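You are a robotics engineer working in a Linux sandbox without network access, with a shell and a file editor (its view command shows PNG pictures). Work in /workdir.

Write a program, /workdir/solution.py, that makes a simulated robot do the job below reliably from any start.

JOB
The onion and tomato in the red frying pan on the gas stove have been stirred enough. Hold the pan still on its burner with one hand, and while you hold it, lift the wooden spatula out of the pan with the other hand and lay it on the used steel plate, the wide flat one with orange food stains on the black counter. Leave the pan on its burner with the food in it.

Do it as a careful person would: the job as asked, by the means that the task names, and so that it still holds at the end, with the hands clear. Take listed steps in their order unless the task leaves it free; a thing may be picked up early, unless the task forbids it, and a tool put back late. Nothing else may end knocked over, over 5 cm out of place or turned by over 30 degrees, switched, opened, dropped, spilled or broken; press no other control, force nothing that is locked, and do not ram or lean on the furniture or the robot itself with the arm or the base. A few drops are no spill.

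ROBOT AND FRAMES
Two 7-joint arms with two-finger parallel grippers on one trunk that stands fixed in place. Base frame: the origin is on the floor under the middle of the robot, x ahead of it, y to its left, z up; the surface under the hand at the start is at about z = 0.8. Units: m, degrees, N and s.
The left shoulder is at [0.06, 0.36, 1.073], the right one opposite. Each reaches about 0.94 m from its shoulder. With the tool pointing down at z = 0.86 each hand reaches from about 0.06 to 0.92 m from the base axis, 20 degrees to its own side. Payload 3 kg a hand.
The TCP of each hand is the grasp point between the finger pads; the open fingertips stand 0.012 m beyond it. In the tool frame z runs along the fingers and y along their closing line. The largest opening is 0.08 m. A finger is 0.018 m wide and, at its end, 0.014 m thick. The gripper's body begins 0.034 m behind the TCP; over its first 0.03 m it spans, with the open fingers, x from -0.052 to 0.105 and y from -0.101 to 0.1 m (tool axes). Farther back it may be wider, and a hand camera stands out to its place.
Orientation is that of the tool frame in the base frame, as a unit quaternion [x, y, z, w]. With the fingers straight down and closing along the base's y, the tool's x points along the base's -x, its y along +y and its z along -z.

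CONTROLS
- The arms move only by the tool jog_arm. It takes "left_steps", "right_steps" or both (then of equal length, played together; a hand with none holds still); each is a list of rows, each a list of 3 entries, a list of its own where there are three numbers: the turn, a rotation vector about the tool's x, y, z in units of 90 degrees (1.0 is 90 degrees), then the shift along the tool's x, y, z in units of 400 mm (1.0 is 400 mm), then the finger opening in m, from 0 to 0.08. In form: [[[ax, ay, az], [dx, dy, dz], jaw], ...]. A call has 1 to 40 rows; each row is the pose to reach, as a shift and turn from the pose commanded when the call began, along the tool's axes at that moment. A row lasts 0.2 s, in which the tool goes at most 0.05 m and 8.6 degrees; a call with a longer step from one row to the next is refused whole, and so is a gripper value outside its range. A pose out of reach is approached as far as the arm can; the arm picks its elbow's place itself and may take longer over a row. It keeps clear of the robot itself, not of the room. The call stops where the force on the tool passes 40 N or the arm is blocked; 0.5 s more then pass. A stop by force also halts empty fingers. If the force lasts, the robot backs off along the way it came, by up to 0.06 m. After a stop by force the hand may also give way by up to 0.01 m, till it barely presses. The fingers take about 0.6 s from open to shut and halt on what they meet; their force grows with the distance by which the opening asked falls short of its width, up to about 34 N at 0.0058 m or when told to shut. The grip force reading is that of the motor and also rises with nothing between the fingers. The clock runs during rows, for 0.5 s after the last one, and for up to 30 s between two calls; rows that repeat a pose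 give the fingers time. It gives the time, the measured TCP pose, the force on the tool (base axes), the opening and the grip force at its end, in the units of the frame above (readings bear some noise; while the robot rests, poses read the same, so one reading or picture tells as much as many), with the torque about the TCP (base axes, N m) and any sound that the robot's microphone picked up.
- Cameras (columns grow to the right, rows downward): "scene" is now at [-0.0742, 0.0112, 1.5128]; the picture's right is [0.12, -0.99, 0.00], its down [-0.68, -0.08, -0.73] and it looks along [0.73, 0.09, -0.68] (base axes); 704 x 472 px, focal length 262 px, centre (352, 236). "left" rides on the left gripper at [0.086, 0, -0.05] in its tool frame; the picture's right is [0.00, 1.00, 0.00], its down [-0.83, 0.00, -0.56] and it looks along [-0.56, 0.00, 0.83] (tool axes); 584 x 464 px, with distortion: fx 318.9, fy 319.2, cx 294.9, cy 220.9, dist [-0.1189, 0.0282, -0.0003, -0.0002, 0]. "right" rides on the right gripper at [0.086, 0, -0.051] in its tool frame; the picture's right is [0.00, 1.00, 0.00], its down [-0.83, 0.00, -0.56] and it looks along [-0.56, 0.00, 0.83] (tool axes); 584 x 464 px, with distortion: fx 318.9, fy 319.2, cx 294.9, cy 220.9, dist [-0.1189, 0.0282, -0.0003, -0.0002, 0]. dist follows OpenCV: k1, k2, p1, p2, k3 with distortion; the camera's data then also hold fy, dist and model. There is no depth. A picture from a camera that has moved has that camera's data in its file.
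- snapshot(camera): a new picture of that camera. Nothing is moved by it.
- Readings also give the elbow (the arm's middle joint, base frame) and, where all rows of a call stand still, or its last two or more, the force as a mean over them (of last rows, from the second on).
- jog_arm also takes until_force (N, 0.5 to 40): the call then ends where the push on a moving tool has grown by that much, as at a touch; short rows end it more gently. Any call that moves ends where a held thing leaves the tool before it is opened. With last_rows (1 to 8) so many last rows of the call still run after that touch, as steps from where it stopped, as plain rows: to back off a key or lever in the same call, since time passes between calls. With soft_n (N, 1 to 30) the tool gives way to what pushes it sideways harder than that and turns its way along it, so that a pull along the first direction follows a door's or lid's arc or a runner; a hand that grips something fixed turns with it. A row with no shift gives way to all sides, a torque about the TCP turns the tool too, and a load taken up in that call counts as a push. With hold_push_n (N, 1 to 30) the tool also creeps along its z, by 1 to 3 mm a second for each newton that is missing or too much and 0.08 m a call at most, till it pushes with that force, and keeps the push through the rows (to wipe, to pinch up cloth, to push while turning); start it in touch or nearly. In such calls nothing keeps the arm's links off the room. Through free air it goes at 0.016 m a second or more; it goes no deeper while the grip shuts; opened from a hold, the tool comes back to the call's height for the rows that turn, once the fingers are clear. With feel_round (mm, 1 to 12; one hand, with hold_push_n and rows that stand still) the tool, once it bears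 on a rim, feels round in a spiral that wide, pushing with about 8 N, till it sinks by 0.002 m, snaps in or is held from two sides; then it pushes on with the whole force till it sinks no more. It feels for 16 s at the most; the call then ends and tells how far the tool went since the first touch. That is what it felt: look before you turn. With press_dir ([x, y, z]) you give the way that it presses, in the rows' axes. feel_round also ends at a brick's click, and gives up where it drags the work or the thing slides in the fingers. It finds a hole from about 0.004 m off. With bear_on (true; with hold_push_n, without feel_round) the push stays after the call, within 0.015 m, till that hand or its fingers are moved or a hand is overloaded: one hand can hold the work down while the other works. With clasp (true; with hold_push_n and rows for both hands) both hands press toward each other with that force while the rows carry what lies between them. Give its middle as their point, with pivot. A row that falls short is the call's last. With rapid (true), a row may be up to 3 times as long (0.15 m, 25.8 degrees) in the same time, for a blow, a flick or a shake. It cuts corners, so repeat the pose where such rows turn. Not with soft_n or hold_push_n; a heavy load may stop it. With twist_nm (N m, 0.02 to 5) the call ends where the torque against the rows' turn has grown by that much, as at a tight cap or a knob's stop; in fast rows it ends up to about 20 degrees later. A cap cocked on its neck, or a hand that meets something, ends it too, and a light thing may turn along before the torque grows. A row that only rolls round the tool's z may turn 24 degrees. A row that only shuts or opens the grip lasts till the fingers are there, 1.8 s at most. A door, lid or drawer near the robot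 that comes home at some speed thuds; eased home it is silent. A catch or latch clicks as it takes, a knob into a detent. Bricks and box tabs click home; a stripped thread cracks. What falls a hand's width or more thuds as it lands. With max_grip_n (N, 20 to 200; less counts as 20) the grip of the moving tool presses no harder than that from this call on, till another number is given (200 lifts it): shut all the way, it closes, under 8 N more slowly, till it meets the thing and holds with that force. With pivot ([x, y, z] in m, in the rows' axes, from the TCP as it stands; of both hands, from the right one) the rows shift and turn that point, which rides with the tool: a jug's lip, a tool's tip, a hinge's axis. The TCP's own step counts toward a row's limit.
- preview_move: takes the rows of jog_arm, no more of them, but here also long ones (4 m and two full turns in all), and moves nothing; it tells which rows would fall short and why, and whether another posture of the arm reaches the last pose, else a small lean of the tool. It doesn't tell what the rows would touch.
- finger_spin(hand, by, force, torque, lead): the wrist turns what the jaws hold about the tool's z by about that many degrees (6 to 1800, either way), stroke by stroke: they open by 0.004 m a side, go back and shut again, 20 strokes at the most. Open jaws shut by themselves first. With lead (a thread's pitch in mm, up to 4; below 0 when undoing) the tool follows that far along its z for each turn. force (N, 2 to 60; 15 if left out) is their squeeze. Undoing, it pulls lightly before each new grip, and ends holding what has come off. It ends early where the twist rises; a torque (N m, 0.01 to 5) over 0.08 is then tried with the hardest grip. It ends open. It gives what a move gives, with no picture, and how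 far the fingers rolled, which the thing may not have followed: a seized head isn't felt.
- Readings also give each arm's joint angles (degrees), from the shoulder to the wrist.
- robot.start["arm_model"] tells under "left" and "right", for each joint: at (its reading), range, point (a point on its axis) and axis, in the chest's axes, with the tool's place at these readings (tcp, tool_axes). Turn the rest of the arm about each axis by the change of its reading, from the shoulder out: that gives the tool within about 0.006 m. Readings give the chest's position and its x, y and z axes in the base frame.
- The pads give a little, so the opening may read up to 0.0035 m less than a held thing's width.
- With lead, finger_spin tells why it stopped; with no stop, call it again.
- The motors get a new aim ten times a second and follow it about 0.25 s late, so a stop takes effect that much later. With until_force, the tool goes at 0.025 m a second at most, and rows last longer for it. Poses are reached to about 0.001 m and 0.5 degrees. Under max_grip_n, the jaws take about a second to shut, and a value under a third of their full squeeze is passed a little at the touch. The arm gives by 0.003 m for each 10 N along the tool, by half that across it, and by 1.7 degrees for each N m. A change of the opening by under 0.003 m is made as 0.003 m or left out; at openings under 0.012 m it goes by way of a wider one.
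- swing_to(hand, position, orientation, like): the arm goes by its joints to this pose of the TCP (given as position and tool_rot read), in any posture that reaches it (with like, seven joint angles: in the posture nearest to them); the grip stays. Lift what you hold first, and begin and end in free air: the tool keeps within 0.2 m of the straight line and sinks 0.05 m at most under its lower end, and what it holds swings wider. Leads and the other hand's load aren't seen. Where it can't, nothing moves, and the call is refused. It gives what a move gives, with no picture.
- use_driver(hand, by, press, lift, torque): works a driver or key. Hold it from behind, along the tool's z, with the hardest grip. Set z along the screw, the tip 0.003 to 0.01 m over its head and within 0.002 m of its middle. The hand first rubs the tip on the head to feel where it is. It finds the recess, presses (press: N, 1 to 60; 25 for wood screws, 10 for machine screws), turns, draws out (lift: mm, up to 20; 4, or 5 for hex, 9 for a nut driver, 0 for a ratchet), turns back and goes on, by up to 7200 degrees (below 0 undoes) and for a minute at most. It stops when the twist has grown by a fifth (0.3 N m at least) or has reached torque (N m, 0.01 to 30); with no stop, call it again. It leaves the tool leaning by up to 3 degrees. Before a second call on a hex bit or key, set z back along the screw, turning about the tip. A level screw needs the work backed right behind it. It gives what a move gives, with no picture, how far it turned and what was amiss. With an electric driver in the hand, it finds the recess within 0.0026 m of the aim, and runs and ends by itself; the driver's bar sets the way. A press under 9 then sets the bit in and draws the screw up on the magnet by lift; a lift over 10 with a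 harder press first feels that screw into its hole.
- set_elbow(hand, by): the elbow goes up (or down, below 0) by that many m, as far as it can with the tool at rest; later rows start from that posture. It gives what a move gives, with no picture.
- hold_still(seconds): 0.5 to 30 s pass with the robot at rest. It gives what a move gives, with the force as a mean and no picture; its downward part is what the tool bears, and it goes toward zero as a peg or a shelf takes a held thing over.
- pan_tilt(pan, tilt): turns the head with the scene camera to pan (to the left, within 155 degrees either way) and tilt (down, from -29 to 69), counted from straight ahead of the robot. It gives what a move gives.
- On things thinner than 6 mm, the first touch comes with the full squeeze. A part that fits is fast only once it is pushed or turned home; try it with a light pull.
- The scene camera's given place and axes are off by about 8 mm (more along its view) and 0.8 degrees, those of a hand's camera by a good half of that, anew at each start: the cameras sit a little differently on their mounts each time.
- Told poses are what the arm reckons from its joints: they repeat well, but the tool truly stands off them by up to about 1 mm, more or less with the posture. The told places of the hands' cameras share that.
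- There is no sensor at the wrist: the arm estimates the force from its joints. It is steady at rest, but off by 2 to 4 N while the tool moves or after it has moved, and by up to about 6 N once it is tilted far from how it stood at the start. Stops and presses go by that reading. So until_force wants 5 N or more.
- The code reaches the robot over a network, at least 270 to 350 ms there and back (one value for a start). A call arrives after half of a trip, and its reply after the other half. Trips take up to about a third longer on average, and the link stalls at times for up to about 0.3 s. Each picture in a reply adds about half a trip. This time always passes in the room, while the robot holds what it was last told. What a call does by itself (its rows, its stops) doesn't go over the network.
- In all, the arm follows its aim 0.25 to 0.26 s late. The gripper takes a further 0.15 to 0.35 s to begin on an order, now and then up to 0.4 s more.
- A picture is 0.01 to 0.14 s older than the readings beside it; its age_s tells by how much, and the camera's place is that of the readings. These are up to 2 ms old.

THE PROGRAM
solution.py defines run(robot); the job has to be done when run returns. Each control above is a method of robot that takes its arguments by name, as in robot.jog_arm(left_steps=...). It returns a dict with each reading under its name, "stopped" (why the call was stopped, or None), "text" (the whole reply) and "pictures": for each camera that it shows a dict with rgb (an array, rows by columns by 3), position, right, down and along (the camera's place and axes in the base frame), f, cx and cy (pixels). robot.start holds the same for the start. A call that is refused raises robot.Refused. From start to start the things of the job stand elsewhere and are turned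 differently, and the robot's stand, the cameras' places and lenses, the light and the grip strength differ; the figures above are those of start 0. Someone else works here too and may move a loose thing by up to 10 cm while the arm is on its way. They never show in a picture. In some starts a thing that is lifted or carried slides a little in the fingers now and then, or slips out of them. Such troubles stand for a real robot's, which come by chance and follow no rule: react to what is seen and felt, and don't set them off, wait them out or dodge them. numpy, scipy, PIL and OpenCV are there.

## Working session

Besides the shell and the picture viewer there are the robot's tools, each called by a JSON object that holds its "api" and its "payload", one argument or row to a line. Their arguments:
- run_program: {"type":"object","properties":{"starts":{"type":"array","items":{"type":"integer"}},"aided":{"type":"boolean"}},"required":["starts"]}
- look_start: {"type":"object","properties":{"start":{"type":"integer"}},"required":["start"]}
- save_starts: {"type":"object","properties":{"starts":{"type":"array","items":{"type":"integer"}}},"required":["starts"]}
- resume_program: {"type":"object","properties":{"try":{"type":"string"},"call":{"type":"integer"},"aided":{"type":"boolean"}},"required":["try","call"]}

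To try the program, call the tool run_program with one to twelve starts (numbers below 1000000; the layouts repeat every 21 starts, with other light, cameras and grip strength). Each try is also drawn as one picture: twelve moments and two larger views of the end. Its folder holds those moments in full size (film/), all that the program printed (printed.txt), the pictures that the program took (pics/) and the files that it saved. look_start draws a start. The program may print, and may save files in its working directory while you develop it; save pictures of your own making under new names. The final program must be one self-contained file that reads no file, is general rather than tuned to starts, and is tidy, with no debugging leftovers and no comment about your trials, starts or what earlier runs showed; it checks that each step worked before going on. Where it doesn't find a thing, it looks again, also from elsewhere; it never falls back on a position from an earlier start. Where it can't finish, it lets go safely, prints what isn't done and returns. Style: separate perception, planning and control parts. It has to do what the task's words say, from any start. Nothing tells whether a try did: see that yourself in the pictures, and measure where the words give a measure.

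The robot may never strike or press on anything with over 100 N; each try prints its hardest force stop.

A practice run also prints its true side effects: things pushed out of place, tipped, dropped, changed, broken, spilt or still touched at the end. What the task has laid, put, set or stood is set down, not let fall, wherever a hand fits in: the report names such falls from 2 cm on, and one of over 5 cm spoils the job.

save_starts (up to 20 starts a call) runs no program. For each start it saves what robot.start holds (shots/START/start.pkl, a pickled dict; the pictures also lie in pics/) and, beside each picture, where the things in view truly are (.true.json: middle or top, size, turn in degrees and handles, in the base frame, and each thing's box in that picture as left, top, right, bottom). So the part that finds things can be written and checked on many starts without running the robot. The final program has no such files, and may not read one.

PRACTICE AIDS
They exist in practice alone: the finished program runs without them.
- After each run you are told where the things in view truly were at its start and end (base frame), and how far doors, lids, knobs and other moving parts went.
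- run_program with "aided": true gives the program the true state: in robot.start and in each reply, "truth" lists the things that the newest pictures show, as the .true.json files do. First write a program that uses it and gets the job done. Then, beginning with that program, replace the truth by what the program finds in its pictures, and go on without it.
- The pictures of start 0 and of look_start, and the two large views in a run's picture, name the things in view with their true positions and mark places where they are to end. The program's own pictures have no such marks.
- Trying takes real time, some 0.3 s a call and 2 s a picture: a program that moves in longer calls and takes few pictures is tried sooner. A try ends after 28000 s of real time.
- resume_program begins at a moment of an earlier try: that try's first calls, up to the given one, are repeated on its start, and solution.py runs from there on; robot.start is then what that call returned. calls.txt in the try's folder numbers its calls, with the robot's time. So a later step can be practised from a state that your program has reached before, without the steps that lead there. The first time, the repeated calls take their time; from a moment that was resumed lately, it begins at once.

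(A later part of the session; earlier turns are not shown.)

View /workdir/view/ends.png

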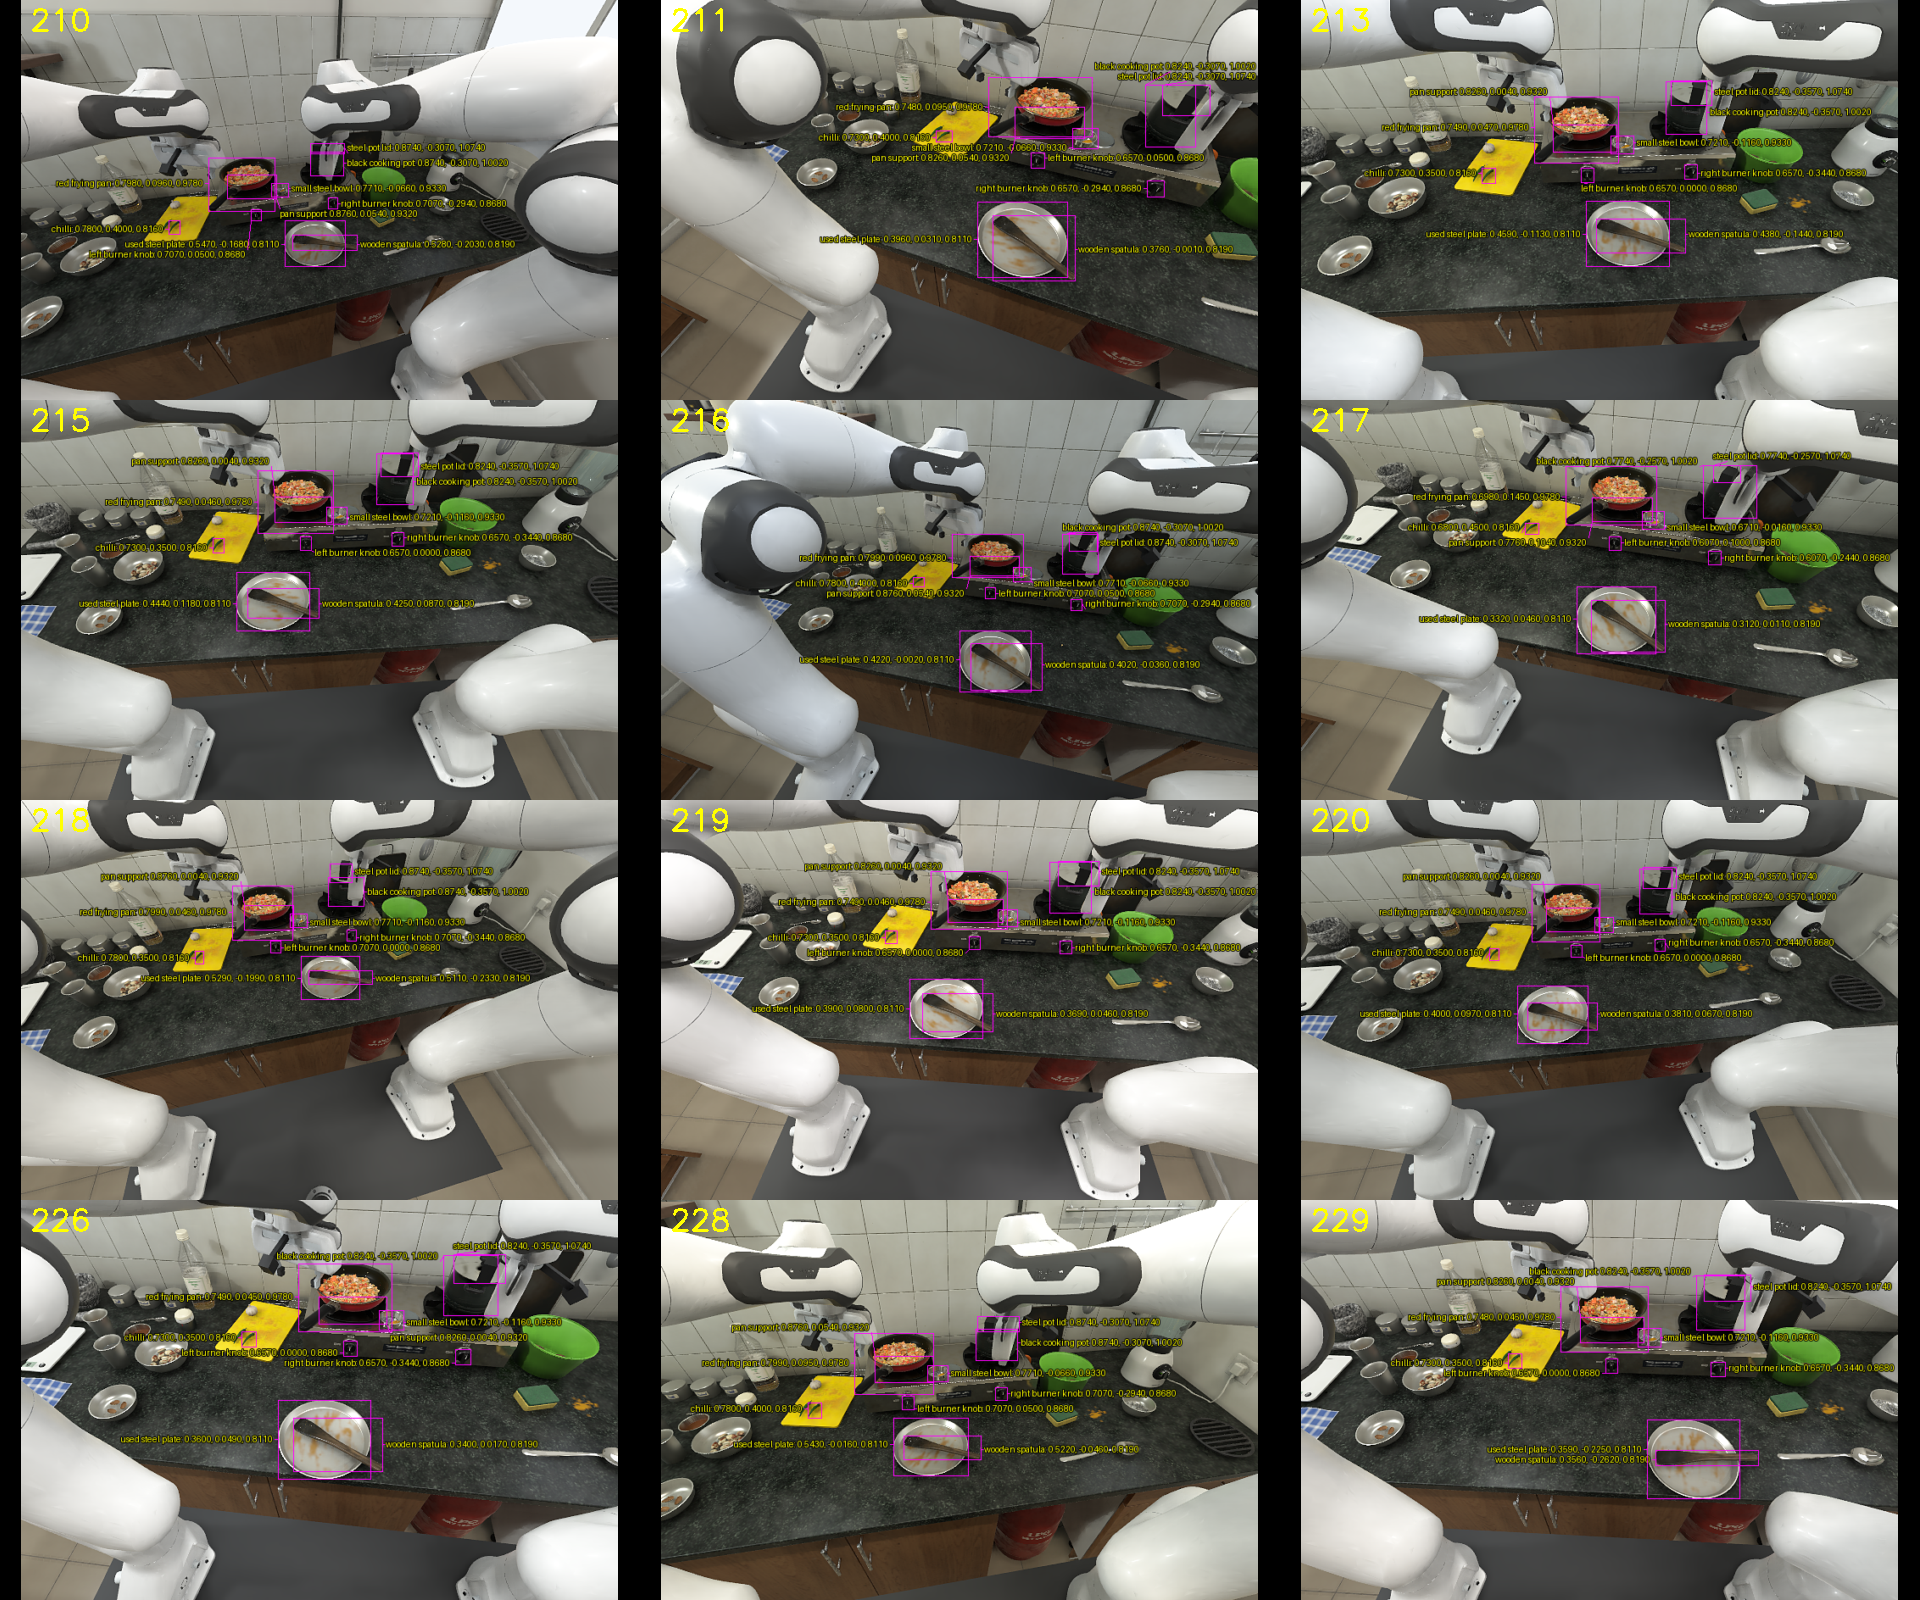

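{"api": "run_program", "payload": {
  "starts": [221,222,223,224,225,227,230,233,235,5003,5011,5020]
}}

```text
start 221: the program ran to its end; ended at 60 s after 33 calls; force stops 0; side effects: none; picture: runs/018_start221/film.png
truly, at the start (base frame, m): red frying pan middle [0.799, 0.146, 0.978], turned 155.0 degrees; wooden spatula middle [0.774, 0.089, 0.995], turned 39.0 degrees; used steel plate middle [0.526, -0.18, 0.811], turned 161.0 degrees; left burner knob middle [0.707, 0.1, 0.868], turned to 0.0 degrees (shut 0.0, open 180.0); steel pot lid middle [0.874, -0.257, 1.074], turned -90.0 degrees; small steel bowl middle [0.771, -0.016, 0.933], turned -90.0 degrees; black cooking pot middle [0.874, -0.257, 1.002], turned -20.0 degrees; right burner knob middle [0.707, -0.244, 0.868], turned to 0.0 degrees (shut 0.0, open 180.0); pan support middle [0.876, 0.104, 0.932], turned -90.0 degrees; brass burner cap middle [0.876, -0.24, 0.933], turned -90.0 degrees; pan support middle [0.876, -0.24, 0.932], turned -90.0 degrees; sponge middle [0.61, -0.45, 0.816]; chilli middle [0.78, 0.45, 0.816], turned -20.0 degrees
truly, at the end (base frame, m): red frying pan middle [0.798, 0.145, 0.978], turned 155.0 degrees; wooden spatula middle [0.505, -0.214, 0.819], turned 60.0 degrees; used steel plate middle [0.526, -0.18, 0.811], turned 161.0 degrees; left burner knob middle [0.707, 0.1, 0.868], turned to 0.0 degrees (shut 0.0, open 180.0); small steel bowl middle [0.771, -0.016, 0.933], turned -90.0 degrees; pan support middle [0.876, 0.104, 0.932], turned -90.0 degrees; right burner knob middle [0.707, -0.244, 0.868], turned to 0.0 degrees (shut 0.0, open 180.0); steel pot lid middle [0.874, -0.257, 1.074], turned -90.0 degrees; black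 cooking pot middle [0.874, -0.257, 1.002], turned -20.0 degrees; chilli middle [0.78, 0.45, 0.816], turned -20.0 degrees
truly, parts that move: left burner knob turns from 0 (shut) to 180 (open) degrees: 0 at the start, 0 to 0 on the way, 0 at the end; right burner knob turns from 0 (shut) to 180 (open) degrees: 0 at the start, 0 to 0 on the way, 0 at the end
The spatula lies on the plate and the pan stands on its burner.

start 222: the program ran to its end; ended at 62 s after 34 calls; force stops 0; side effects: none; picture: runs/018_start222/film.png
truly, at the start (base frame, m): red frying pan middle [0.699, 0.096, 0.978], turned 155.0 degrees; wooden spatula middle [0.674, 0.039, 0.995], turned 39.0 degrees; used steel plate middle [0.412, -0.225, 0.811], turned -85.0 degrees; steel pot lid middle [0.774, -0.307, 1.074], turned -90.0 degrees; black cooking pot middle [0.774, -0.307, 1.002], turned -20.0 degrees; brass burner cap middle [0.776, -0.29, 0.933], turned -90.0 degrees; pan support middle [0.776, -0.29, 0.932], turned -90.0 degrees; right burner knob middle [0.607, -0.294, 0.868], turned to 0.0 degrees (shut 0.0, open 180.0); pan support middle [0.776, 0.054, 0.932], turned -90.0 degrees; small steel bowl middle [0.671, -0.066, 0.933], turned -90.0 degrees; left burner knob middle [0.607, 0.05, 0.868], turned to 0.0 degrees (shut 0.0, open 180.0); chilli middle [0.68, 0.4, 0.816], turned -20.0 degrees
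truly, at the end (base frame, m): red frying pan middle [0.698, 0.095, 0.978], turned 155.0 degrees; wooden spatula middle [0.401, -0.26, 0.819], turned 76.0 degrees; used steel plate middle [0.412, -0.225, 0.811], turned -85.0 degrees; left burner knob middle [0.607, 0.05, 0.868], turned to 0.0 degrees (shut 0.0, open 180.0); small steel bowl middle [0.671, -0.066, 0.933], turned -90.0 degrees; pan support middle [0.776, 0.054, 0.932], turned -90.0 degrees; right burner knob middle [0.607, -0.294, 0.868], turned to 0.0 degrees (shut 0.0, open 180.0); steel pot lid middle [0.774, -0.307, 1.074], turned -90.0 degrees; black cooking pot middle [0.774, -0.307, 1.002], turned -20.0 degrees; chilli middle [0.68, 0.4, 0.816], turned -20.0 degrees
truly, parts that move: right burner knob turns from 0 (shut) to 180 (open) degrees: 0 at the start, 0 to 0 on the way, 0 at the end; left burner knob turns from 0 (shut) to 180 (open) degrees: 0 at the start, 0 to 0 on the way, 0 at the end
The spatula lies on the plate and the pan stands on its burner.

start 223: the program ran to its end; ended at 64 s after 33 calls; force stops 0; side effects: none; picture: runs/018_start223/film.png
truly, at the start (base frame, m): red frying pan middle [0.799, 0.096, 0.978], turned 155.0 degrees; wooden spatula middle [0.774, 0.039, 0.995], turned 39.0 degrees; used steel plate middle [0.469, 0.156, 0.811], turned -140.0 degrees; small steel bowl middle [0.771, -0.066, 0.933], turned -90.0 degrees; right burner knob middle [0.707, -0.294, 0.868], turned to 0.0 degrees (shut 0.0, open 180.0); steel pot lid middle [0.874, -0.307, 1.074], turned -90.0 degrees; black cooking pot middle [0.874, -0.307, 1.002], turned -20.0 degrees; left burner knob middle [0.707, 0.05, 0.868], turned to 0.0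 degrees (shut 0.0, open 180.0); pan support middle [0.876, -0.29, 0.932], turned -90.0 degrees
truly, at the end (base frame, m): red frying pan middle [0.799, 0.096, 0.978], turned 155.0 degrees; wooden spatula middle [0.451, 0.124, 0.819], turned 59.0 degrees; used steel plate middle [0.469, 0.156, 0.811], turned -140.0 degrees; left burner knob middle [0.707, 0.05, 0.868], turned to 0.0 degrees (shut 0.0, open 180.0); small steel bowl middle [0.771, -0.066, 0.933], turned -90.0 degrees; pan support middle [0.876, 0.054, 0.932], turned -90.0 degrees; right burner knob middle [0.707, -0.294, 0.868], turned to 0.0 degrees (shut 0.0, open 180.0); steel pot lid middle [0.874, -0.307, 1.074], turned -90.0 degrees; black cooking pot middle [0.874, -0.307, 1.002], turned -20.0 degrees; chilli middle [0.78, 0.4, 0.816], turned -20.0 degrees
truly, parts that move: right burner knob turns from 0 (shut) to 180 (open) degrees: 0 at the start, 0 to 0 on the way, 0 at the end; left burner knob turns from 0 (shut) to 180 (open) degrees: 0 at the start, 0 to 0 on the way, 0 at the end; right vessel cupboard door turns from 0 (shut) to 108 (open) degrees: 0 at the start, 0 to 0 on the way, 0 at the end
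The spatula lies on the plate and the pan stands on its burner.

start 224: the program ran to its end; ended at 64 s after 33 calls; force stops 0; side effects: none; picture: runs/018_start224/film.png
truly, at the start (base frame, m): red frying pan middle [0.799, 0.096, 0.978], turned 155.0 degrees; wooden spatula middle [0.774, 0.039, 0.995], turned 39.0 degrees; used steel plate middle [0.441, -0.088, 0.811], turned -103.0 degrees; steel pot lid middle [0.874, -0.307, 1.074], turned -90.0 degrees; small steel bowl middle [0.771, -0.066, 0.933], turned -90.0 degrees; right burner knob middle [0.707, -0.294, 0.868], turned to 0.0 degrees (shut 0.0, open 180.0); black cooking pot middle [0.874, -0.307, 1.002], turned -20.0 degrees; left burner knob middle [0.707, 0.05, 0.868], turned to 0.0 degrees (shut 0.0, open 180.0); brass burner cap middle [0.876, -0.29, 0.933], turned -90.0 degrees; pan support middle [0.876, -0.29, 0.932], turned -90.0 degrees
truly, at the end (base frame, m): red frying pan middle [0.799, 0.096, 0.978], turned 155.0 degrees; wooden spatula middle [0.422, -0.12, 0.819], turned 60.0 degrees; used steel plate middle [0.441, -0.088, 0.811], turned -103.0 degrees; left burner knob middle [0.707, 0.05, 0.868], turned to 0.0 degrees (shut 0.0, open 180.0); small steel bowl middle [0.771, -0.066, 0.933], turned -90.0 degrees; pan support middle [0.876, 0.054, 0.932], turned -90.0 degrees; right burner knob middle [0.707, -0.294, 0.868], turned to 0.0 degrees (shut 0.0, open 180.0); steel pot lid middle [0.874, -0.307, 1.074], turned -90.0 degrees; black cooking pot middle [0.874, -0.307, 1.002], turned -20.0 degrees; chilli middle [0.78, 0.4, 0.816], turned -20.0 degrees
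truly, parts that move: right burner knob turns from 0 (shut) to 180 (open) degrees: 0 at the start, 0 to 0 on the way, 0 at the end; left burner knob turns from 0 (shut) to 180 (open) degrees: 0 at the start, 0 to 0 on the way, 0 at the end
The spatula lies on the plate and the pan stands on its burner.

start 225: the program ran to its end; ended at 63 s after 33 calls; force stops 0; side effects: none; picture: runs/018_start225/film.png
truly, at the start (base frame, m): red frying pan middle [0.749, 0.096, 0.978], turned 155.0 degrees; wooden spatula middle [0.724, 0.039, 0.995], turned 39.0 degrees; used steel plate middle [0.419, 0.105, 0.811], turned 145.0 degrees; small steel bowl middle [0.721, -0.066, 0.933], turned -90.0 degrees; chilli middle [0.73, 0.4, 0.816], turned -20.0 degrees; chilli middle [0.745, 0.435, 0.816], turned -14.0 degrees; left burner knob middle [0.657, 0.05, 0.868], turned to 0.0 degrees (shut 0.0, open 180.0); jackfruit seed middle [0.578, 0.615, 0.811], turned -47.0 degrees; steel pot lid middle [0.824, -0.307, 1.074], turned -90.0 degrees; jackfruit seed middle [0.613, 0.608, 0.81], turned -7.0 degrees; jackfruit seed middle [0.6, 0.623, 0.812], turned 0.0 degrees; yellow chopping board middle [0.8, 0.374, 0.804], turned -102.0 degrees; right burner knob middle [0.657, -0.294, 0.868], turned to 0.0 degrees (shut 0.0, open 180.0)
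truly, at the end (base frame, m): red frying pan middle [0.748, 0.096, 0.978], turned 155.0 degrees; wooden spatula middle [0.4, 0.072, 0.819], turned 61.0 degrees; used steel plate middle [0.419, 0.105, 0.811], turned 146.0 degrees; left burner knob middle [0.657, 0.05, 0.868], turned to 0.0 degrees (shut 0.0, open 180.0); small steel bowl middle [0.721, -0.066, 0.933], turned -90.0 degrees; pan support middle [0.826, 0.054, 0.932], turned -90.0 degrees; right burner knob middle [0.657, -0.294, 0.868], turned to 0.0 degrees (shut 0.0, open 180.0); steel pot lid middle [0.824, -0.307, 1.074], turned -90.0 degrees; black cooking pot middle [0.824, -0.307, 1.002], turned -20.0 degrees; chilli middle [0.73, 0.4, 0.816], turned -20.0 degrees
truly, parts that move: left burner knob turns from 0 (shut) to 180 (open) degrees: 0 at the start, 0 to 0 on the way, 0 at the end; right burner knob turns from 0 (shut) to 180 (open) degrees: 0 at the start, 0 to 0 on the way, 0 at the end; right vessel cupboard door turns from 0 (shut) to 108 (open) degrees: 0 at the start, 0 to 0 on the way, 0 at the end
The spatula lies on the plate and the pan stands on its burner.

start 227: the program ran to its end; ended at 63 s after 33 calls; force stops 0; side effects: none; picture: runs/018_start227/film.png
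truly, at the start (base frame, m): red frying pan middle [0.749, 0.046, 0.978], turned 155.0 degrees; wooden spatula middle [0.724, -0.011, 0.995], turned 39.0 degrees; used steel plate middle [0.448, 0.037, 0.811], turned -92.0 degrees; steel pot lid middle [0.824, -0.357, 1.074], turned -90.0 degrees; black cooking pot middle [0.824, -0.357, 1.002], turned -20.0 degrees; small steel bowl middle [0.721, -0.116, 0.933], turned -90.0 degrees; right burner knob middle [0.657, -0.344, 0.868], turned to 0.0 degrees (shut 0.0, open 180.0); pan support middle [0.826, -0.34, 0.932], turned -90.0 degrees
truly, at the end (base frame, m): red frying pan middle [0.749, 0.046, 0.978], turned 155.0 degrees; wooden spatula middle [0.428, 0.006, 0.819], turned 61.0 degrees; used steel plate middle [0.448, 0.037, 0.811], turned -91.0 degrees; left burner knob middle [0.657, 0.0, 0.868], turned to 0.0 degrees (shut 0.0, open 180.0); small steel bowl middle [0.721, -0.116, 0.933], turned -90.0 degrees; pan support middle [0.826, 0.004, 0.932], turned -90.0 degrees; right burner knob middle [0.657, -0.344, 0.868], turned to 0.0 degrees (shut 0.0, open 180.0); steel pot lid middle [0.824, -0.357, 1.074], turned -90.0 degrees; black cooking pot middle [0.824, -0.357, 1.002], turned -20.0 degrees; chilli middle [0.73, 0.35, 0.816], turned -20.0 degrees
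truly, parts that move: right burner knob turns from 0 (shut) to 180 (open) degrees: 0 at the start, 0 to 0 on the way, 0 at the end; left burner knob turns from 0 (shut) to 180 (open) degrees: 0 at the start, 0 to 0 on the way, 0 at the end; right vessel cupboard door turns from 0 (shut) to 108 (open) degrees: 0 at the start, 0 to 0 on the way, 0 at the end
The spatula lies on the plate and the pan stands on its burner.

start 230: the program ran to its end; ended at 84 s after 46 calls; force stops 0; side effects: none; picture: runs/018_start230/film.png
truly, at the start (base frame, m): red frying pan middle [0.799, 0.096, 0.978], turned 155.0 degrees; wooden spatula middle [0.774, 0.039, 0.995], turned 39.0 degrees; used steel plate middle [0.452, -0.21, 0.811], turned 131.0 degrees; right burner knob middle [0.707, -0.294, 0.868], turned to 0.0 degrees (shut 0.0, open 180.0); left burner knob middle [0.707, 0.05, 0.868], turned to 0.0 degrees (shut 0.0, open 180.0); small steel bowl middle [0.771, -0.066, 0.933], turned -90.0 degrees; steel pot lid middle [0.874, -0.307, 1.074], turned -90.0 degrees; chilli middle [0.78, 0.4, 0.816], turned -20.0 degrees; black cooking pot middle [0.874, -0.307, 1.002], turned -20.0 degrees
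truly, at the end (base frame, m): red frying pan middle [0.799, 0.096, 0.978], turned 155.0 degrees; wooden spatula middle [0.432, -0.245, 0.819], turned 60.0 degrees; used steel plate middle [0.452, -0.21, 0.811], turned 131.0 degrees; left burner knob middle [0.707, 0.05, 0.868], turned to 0.0 degrees (shut 0.0, open 180.0); small steel bowl middle [0.771, -0.066, 0.933], turned -90.0 degrees; pan support middle [0.876, 0.054, 0.932], turned -90.0 degrees; right burner knob middle [0.707, -0.294, 0.868], turned to 0.0 degrees (shut 0.0, open 180.0); steel pot lid middle [0.874, -0.307, 1.074], turned -90.0 degrees; black cooking pot middle [0.874, -0.307, 1.002], turned -20.0 degrees; chilli middle [0.78, 0.4, 0.816], turned -20.0 degrees
truly, parts that move: right burner knob turns from 0 (shut) to 180 (open) degrees: 0 at the start, 0 to 0 on the way, 0 at the end; left burner knob turns from 0 (shut) to 180 (open) degrees: 0 at the start, 0 to 0 on the way, 0 at the end
Trying again to lay the spatula on the plate: stopped in row 6 (right hand): the held thing left the tool; the commanded pose is now the measured one
The spatula lies on the plate and the pan stands on its burner.

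start 233: the program ran to its end; ended at 63 s after 34 calls; force stops 0; side effects: none; picture: runs/018_start233/film.png
truly, at the start (base frame, m): red frying pan middle [0.749, 0.096, 0.978], turned 155.0 degrees; wooden spatula middle [0.724, 0.039, 0.995], turned 39.0 degrees; used steel plate middle [0.39, -0.233, 0.811], turned 15.0 degrees; steel pot lid middle [0.824, -0.307, 1.074], turned -90.0 degrees; black cooking pot middle [0.824, -0.307, 1.002], turned -20.0 degrees; right burner knob middle [0.657, -0.294, 0.868], turned to 0.0 degrees (shut 0.0, open 180.0); brass burner cap middle [0.826, -0.29, 0.933], turned -90.0 degrees; pan support middle [0.826, -0.29, 0.932], turned -90.0 degrees; small steel bowl middle [0.721, -0.066, 0.933], turned -90.0 degrees; sponge middle [0.56, -0.5, 0.816]; left burner knob middle [0.657, 0.05, 0.868], turned to 0.0 degrees (shut 0.0, open 180.0); green plastic basin middle [0.735, -0.575, 0.856], turned -90.0 degrees; potato middle [0.757, -0.545, 0.825], turned -70.0 degrees
truly, at the end (base frame, m): red frying pan middle [0.748, 0.096, 0.978], turned 155.0 degrees; wooden spatula middle [0.38, -0.268, 0.819], turned 75.0 degrees; used steel plate middle [0.39, -0.233, 0.811], turned 15.0 degrees; left burner knob middle [0.657, 0.05, 0.868], turned to 0.0 degrees (shut 0.0, open 180.0); small steel bowl middle [0.721, -0.066, 0.933], turned -90.0 degrees; pan support middle [0.826, 0.054, 0.932], turned -90.0 degrees; right burner knob middle [0.657, -0.294, 0.868], turned to 0.0 degrees (shut 0.0, open 180.0); steel pot lid middle [0.824, -0.307, 1.074], turned -90.0 degrees; black cooking pot middle [0.824, -0.307, 1.002], turned -20.0 degrees; chilli middle [0.73, 0.4, 0.816],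 turned -20.0 degrees
truly, parts that move: right burner knob turns from 0 (shut) to 180 (open) degrees: 0 at the start, 0 to 0 on the way, 0 at the end; left burner knob turns from 0 (shut) to 180 (open) degrees: 0 at the start, 0 to 0 on the way, 0 at the end
The spatula lies on the plate and the pan stands on its burner.

start 235: the program ran to its end; ended at 62 s after 33 calls; force stops 0; side effects: none; picture: runs/018_start235/film.png
truly, at the start (base frame, m): red frying pan middle [0.799, 0.146, 0.978], turned 155.0 degrees; wooden spatula middle [0.774, 0.089, 0.995], turned 39.0 degrees; used steel plate middle [0.42, 0.101, 0.811], turned -155.0 degrees; steel pot lid middle [0.874, -0.257, 1.074], turned -90.0 degrees; small steel bowl middle [0.771, -0.016, 0.933], turned -90.0 degrees; black cooking pot middle [0.874, -0.257, 1.002], turned -20.0 degrees; right burner knob middle [0.707, -0.244, 0.868], turned to 0.0 degrees (shut 0.0, open 180.0); brass burner cap middle [0.876, -0.24, 0.933], turned -90.0 degrees; pan support middle [0.876, -0.24, 0.932], turned -90.0 degrees; left burner knob middle [0.707, 0.1, 0.868], turned to 0.0 degrees (shut 0.0, open 180.0)
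truly, at the end (base frame, m): red frying pan middle [0.799, 0.146, 0.978], turned 155.0 degrees; wooden spatula middle [0.399, 0.069, 0.819], turned 60.0 degrees; used steel plate middle [0.42, 0.101, 0.811], turned -155.0 degrees; left burner knob middle [0.707, 0.1, 0.868], turned to 0.0 degrees (shut 0.0, open 180.0); small steel bowl middle [0.771, -0.016, 0.933], turned -90.0 degrees; pan support middle [0.876, 0.104, 0.932], turned -90.0 degrees; right burner knob middle [0.707, -0.244, 0.868], turned to 0.0 degrees (shut 0.0, open 180.0); steel pot lid middle [0.874, -0.257, 1.074], turned -90.0 degrees; black cooking pot middle [0.874, -0.257, 1.002], turned -20.0 degrees; chilli middle [0.78, 0.45, 0.816], turned -20.0 degrees
truly, parts that move: right burner knob turns from 0 (shut) to 180 (open) degrees: 0 at the start, 0 to 0 on the way, 0 at the end; left burner knob turns from 0 (shut) to 180 (open) degrees: 0 at the start, 0 to 0 on the way, 0 at the end; right vessel cupboard door turns from 0 (shut) to 108 (open) degrees: 0 at the start, 0 to 0 on the way, 0 at the end
The spatula lies on the plate and the pan stands on its burner.

start 5003: the program ran to its end; ended at 65 s after 34 calls; force stops 0; side effects: none; picture: runs/018_start5003/film.png
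truly, at the start (base frame, m): red frying pan middle [0.749, 0.046, 0.978], turned 155.0 degrees; wooden spatula middle [0.724, -0.011, 0.995], turned 39.0 degrees; used steel plate middle [0.444, 0.118, 0.811], turned 77.0 degrees; small steel bowl middle [0.721, -0.116, 0.933], turned -90.0 degrees; steel pot lid middle [0.824, -0.357, 1.074], turned -90.0 degrees; black cooking pot middle [0.824, -0.357, 1.002], turned -20.0 degrees; pan support middle [0.826, -0.34, 0.932], turned -90.0 degrees; right burner knob middle [0.657, -0.344, 0.868], turned to 0.0 degrees (shut 0.0, open 180.0); left burner knob middle [0.657, 0.0, 0.868], turned to 0.0 degrees (shut 0.0, open 180.0); pan support middle [0.826, 0.004, 0.932], turned -90.0 degrees; chilli middle [0.73, 0.35, 0.816], turned -20.0 degrees; chilli middle [0.745, 0.385, 0.816], turned -14.0 degrees
truly, at the end (base frame, m): red frying pan middle [0.748, 0.046, 0.978], turned 155.0 degrees; wooden spatula middle [0.426, 0.083, 0.819], turned 60.0 degrees; used steel plate middle [0.444, 0.118, 0.811], turned 77.0 degrees; left burner knob middle [0.657, 0.0, 0.868], turned to 0.0 degrees (shut 0.0, open 180.0); small steel bowl middle [0.721, -0.116, 0.933], turned -90.0 degrees; pan support middle [0.826, 0.004, 0.932], turned -90.0 degrees; right burner knob middle [0.657, -0.344, 0.868], turned to 0.0 degrees (shut 0.0, open 180.0); steel pot lid middle [0.824, -0.357, 1.074], turned -90.0 degrees; black cooking pot middle [0.824, -0.357, 1.002], turned -20.0 degrees; chilli middle [0.73, 0.35, 0.816], turned -20.0 degrees
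truly, parts that move: right burner knob turns from 0 (shut) to 180 (open) degrees: 0 at the start, 0 to 0 on the way, 0 at the end; left burner knob turns from 0 (shut) to 180 (open) degrees: 0 at the start, 0 to 0 on the way, 0 at the end; right vessel cupboard door turns from 0 (shut) to 108 (open) degrees: 0 at the start, 0 to 0 on the way, 0 at the end
The spatula lies on the plate and the pan stands on its burner.

start 5011: the program ran to its end; ended at 64 s after 33 calls; force stops 0; side effects: none; picture: runs/018_start5011/film.png
truly, at the start (base frame, m): red frying pan middle [0.799, 0.096, 0.978], turned 155.0 degrees; wooden spatula middle [0.774, 0.039, 0.995], turned 39.0 degrees; used steel plate middle [0.469, 0.156, 0.811], turned -140.0 degrees; small steel bowl middle [0.771, -0.066, 0.933], turned -90.0 degrees; steel pot lid middle [0.874, -0.307, 1.074], turned -90.0 degrees; black cooking pot middle [0.874, -0.307, 1.002], turned -20.0 degrees; right burner knob middle [0.707, -0.294, 0.868], turned to 0.0 degrees (shut 0.0, open 180.0); left burner knob middle [0.707, 0.05, 0.868], turned to 0.0 degrees (shut 0.0, open 180.0); brass burner cap middle [0.876, -0.29, 0.933], turned -90.0 degrees; pan support middle [0.876, -0.29, 0.932], turned -90.0 degrees
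truly, at the end (base frame, m): red frying pan middle [0.799, 0.096, 0.978], turned 155.0 degrees; wooden spatula middle [0.451, 0.122, 0.819], turned 59.0 degrees; used steel plate middle [0.469, 0.156, 0.811], turned -140.0 degrees; left burner knob middle [0.707, 0.05, 0.868], turned to 0.0 degrees (shut 0.0, open 180.0); small steel bowl middle [0.771, -0.066, 0.933], turned -90.0 degrees; pan support middle [0.876, 0.054, 0.932], turned -90.0 degrees; right burner knob middle [0.707, -0.294, 0.868], turned to 0.0 degrees (shut 0.0, open 180.0); steel pot lid middle [0.874, -0.307, 1.074], turned -90.0 degrees; black cooking pot middle [0.874, -0.307, 1.002], turned -20.0 degrees; chilli middle [0.78, 0.4, 0.816], turned -20.0 degrees
truly, parts that move: right burner knob turns from 0 (shut) to 180 (open) degrees: 0 at the start, 0 to 0 on the way, 0 at the end; left burner knob turns from 0 (shut) to 180 (open) degrees: 0 at the start, 0 to 0 on the way, 0 at the end; right vessel cupboard door turns from 0 (shut) to 108 (open) degrees: 0 at the start, 0 to 0 on the way, 0 at the end
The spatula lies on the plate and the pan stands on its burner.

start 5020: the program ran to its end; ended at 62 s after 33 calls; force stops 0; side effects: none; picture: runs/018_start5020/film.png
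truly, at the start (base frame, m): red frying pan middle [0.749, 0.096, 0.978], turned 155.0 degrees; wooden spatula middle [0.724, 0.039, 0.995], turned 39.0 degrees; used steel plate middle [0.396, 0.031, 0.811], turned -85.0 degrees; small steel bowl middle [0.721, -0.066, 0.933], turned -90.0 degrees; steel pot lid middle [0.824, -0.307, 1.074], turned -90.0 degrees; right burner knob middle [0.657, -0.294, 0.868], turned to 0.0 degrees (shut 0.0, open 180.0); left burner knob middle [0.657, 0.05, 0.868], turned to 0.0 degrees (shut 0.0, open 180.0); black cooking pot middle [0.824, -0.307, 1.002], turned -20.0 degrees; pan support middle [0.826, -0.29, 0.932], turned -90.0 degrees; pan support middle [0.826, 0.054, 0.932], turned -90.0 degrees
truly, at the end (base frame, m): red frying pan middle [0.748, 0.095, 0.978], turned 154.0 degrees; wooden spatula middle [0.375, -0.001, 0.819], turned 60.0 degrees; used steel plate middle [0.396, 0.031, 0.811], turned -85.0 degrees; left burner knob middle [0.657, 0.05, 0.868], turned to 0.0 degrees (shut 0.0, open 180.0); small steel bowl middle [0.721, -0.066, 0.933], turned -90.0 degrees; pan support middle [0.826, 0.054, 0.932], turned -90.0 degrees; right burner knob middle [0.657, -0.294, 0.868], turned to 0.0 degrees (shut 0.0, open 180.0); steel pot lid middle [0.824, -0.307, 1.074], turned -90.0 degrees; black cooking pot middle [0.824, -0.307, 1.002], turned -20.0 degrees; chilli middle [0.73, 0.4, 0.816], turned -20.0 degrees
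truly, parts that move: right burner knob turns from 0 (shut) to 180 (open) degrees: 0 at the start, 0 to 0 on the way, 0 at the end; left burner knob turns from 0 (shut) to 180 (open) degrees: 0 at the start, 0 to 0 on the way, 0 at the end; right vessel cupboard door turns from 0 (shut) to 108 (open) degrees: 0 at the start, 0 to 0 on the way, 0 at the end
The spatula lies on the plate and the pan stands on its burner.
```

```bash
cd /workdir && cmp solution.py good_017.py && cmp solution.py runs/018_start230/solution.py && echo "solution.py is the tested file"; grep -n -i -E "shim|truth|pickle|open\(|debug" solution.py; cat runs/018_start*/printed.txt | sort | uniq -c; cat runs/018_start230/calls.txt | sed -n 17,46p; python - <<'E'
import glob,cv2,numpy as np
ims=[]
for d in sorted(glob.glob('runs/018_start*')):
    im=cv2.imread(d+'/film.png')
    c=im[600:,:640].copy(); cv2.putText(c,d.split('start')[-1],(30,30),0,1,(0,255,255),2); ims.append(c)
cv2.imwrite('view/ends2.png',np.vstack([np.hstack(ims[i:i+3]) for i in range(0,12,3)]))
E
```

```text
solution.py is the tested file
     12 The spatula lies on the plate and the pan stands on its burner.
      1 Trying again to lay the spatula on the plate: stopped in row 6 (right hand): the held thing left the tool; the commanded pose is now the measured one
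17 30.5 s jog_arm
18 32.3 s jog_arm
19 34.5 s jog_arm
20 36.4 s jog_arm
21 37.9 s jog_arm
22 39.4 s jog_arm
23 39.7 s snapshot
24 41.8 s jog_arm
25 42.2 s snapshot
26 42.8 s preview_move
27 44.5 s jog_arm
28 44.9 s snapshot
29 46.6 s jog_arm
30 50.7 s jog_arm
31 52.8 s jog_arm
32 57.1 s jog_arm
33 57.5 s preview_move
34 64.0 s jog_arm
35 64.4 s snapshot
36 66.3 s jog_arm
37 66.7 s snapshot
38 71.0 s jog_arm
39 72.8 s jog_arm
40 74.4 s jog_arm
41 75.9 s jog_arm
42 76.2 s snapshot
43 78.6 s jog_arm
44 80.7 s jog_arm
45 83.2 s jog_arm
46 83.5 s snapshot
```

View /workdir/runs/018_start230/film.png

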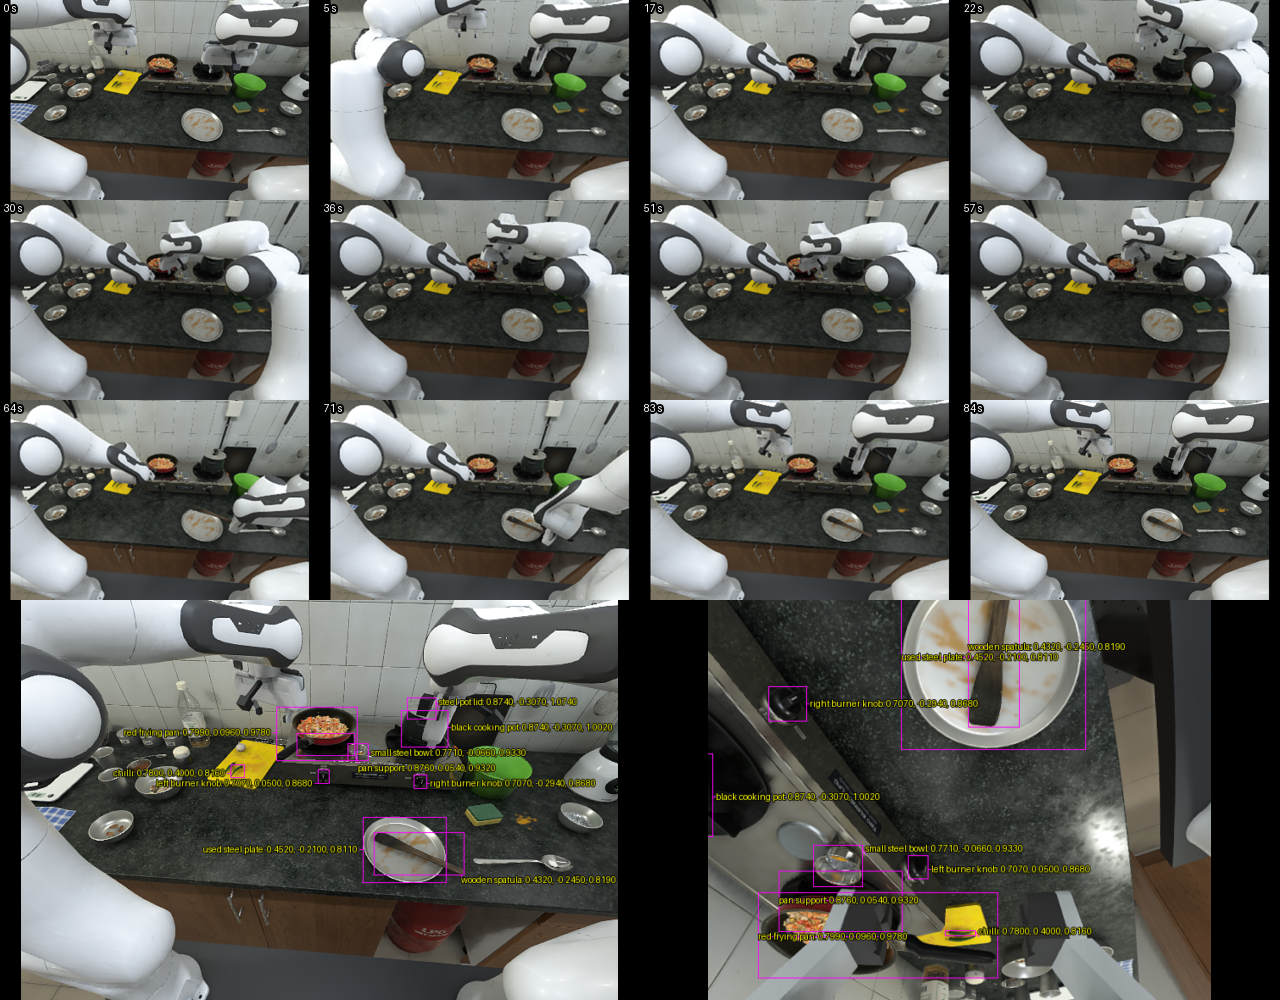

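View /workdir/view/ends2.png

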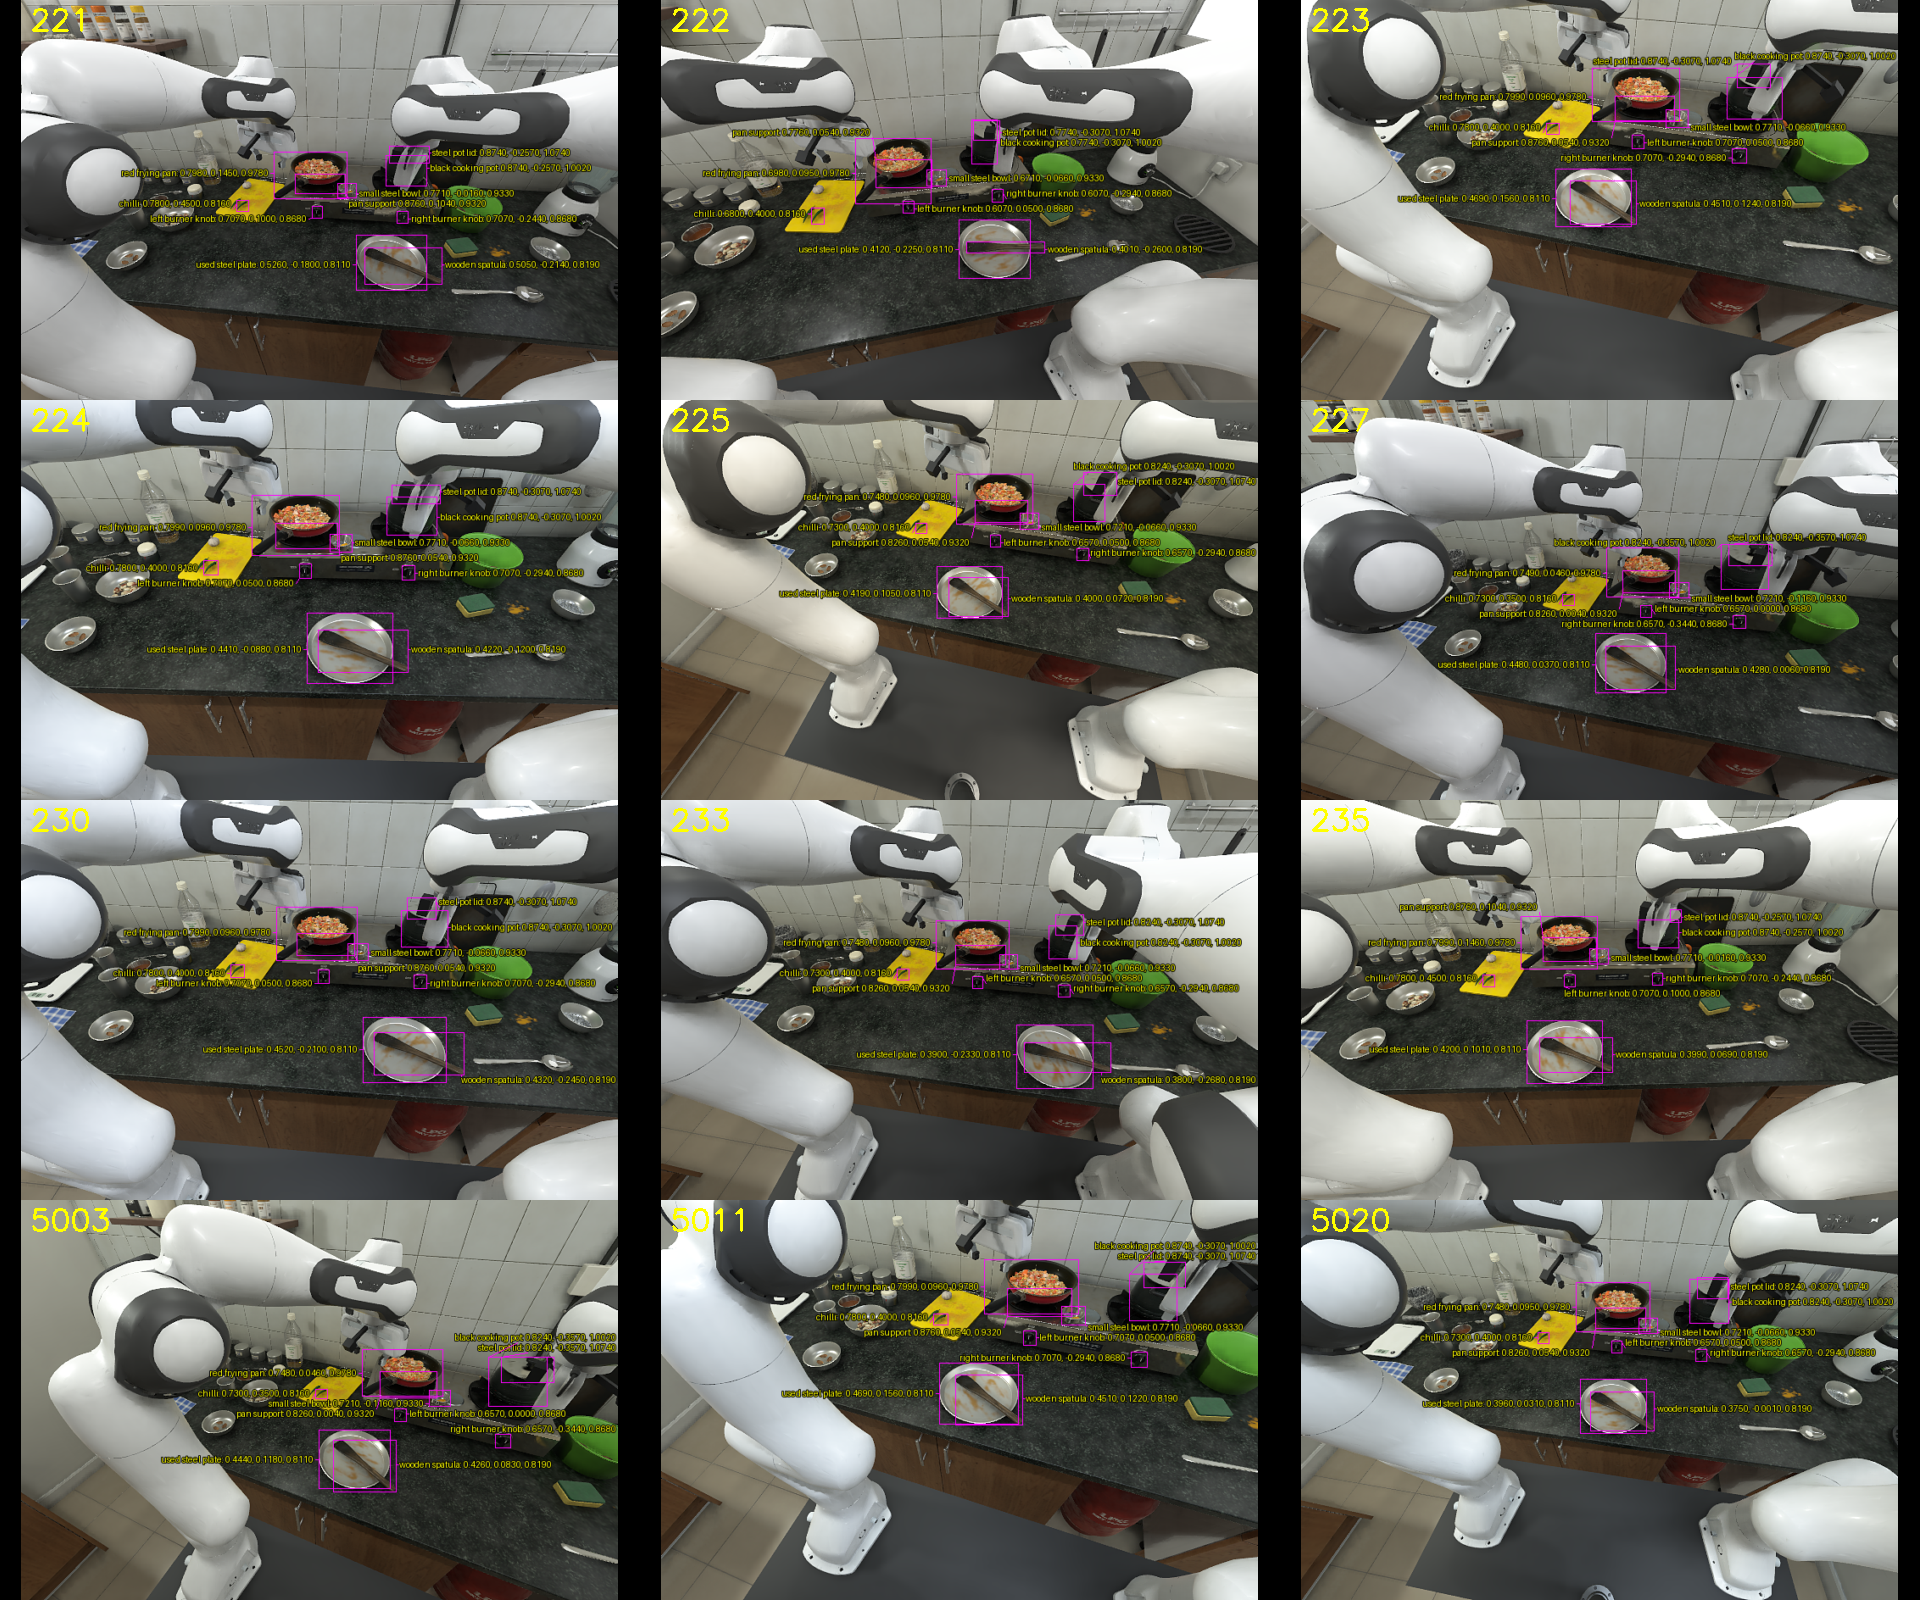

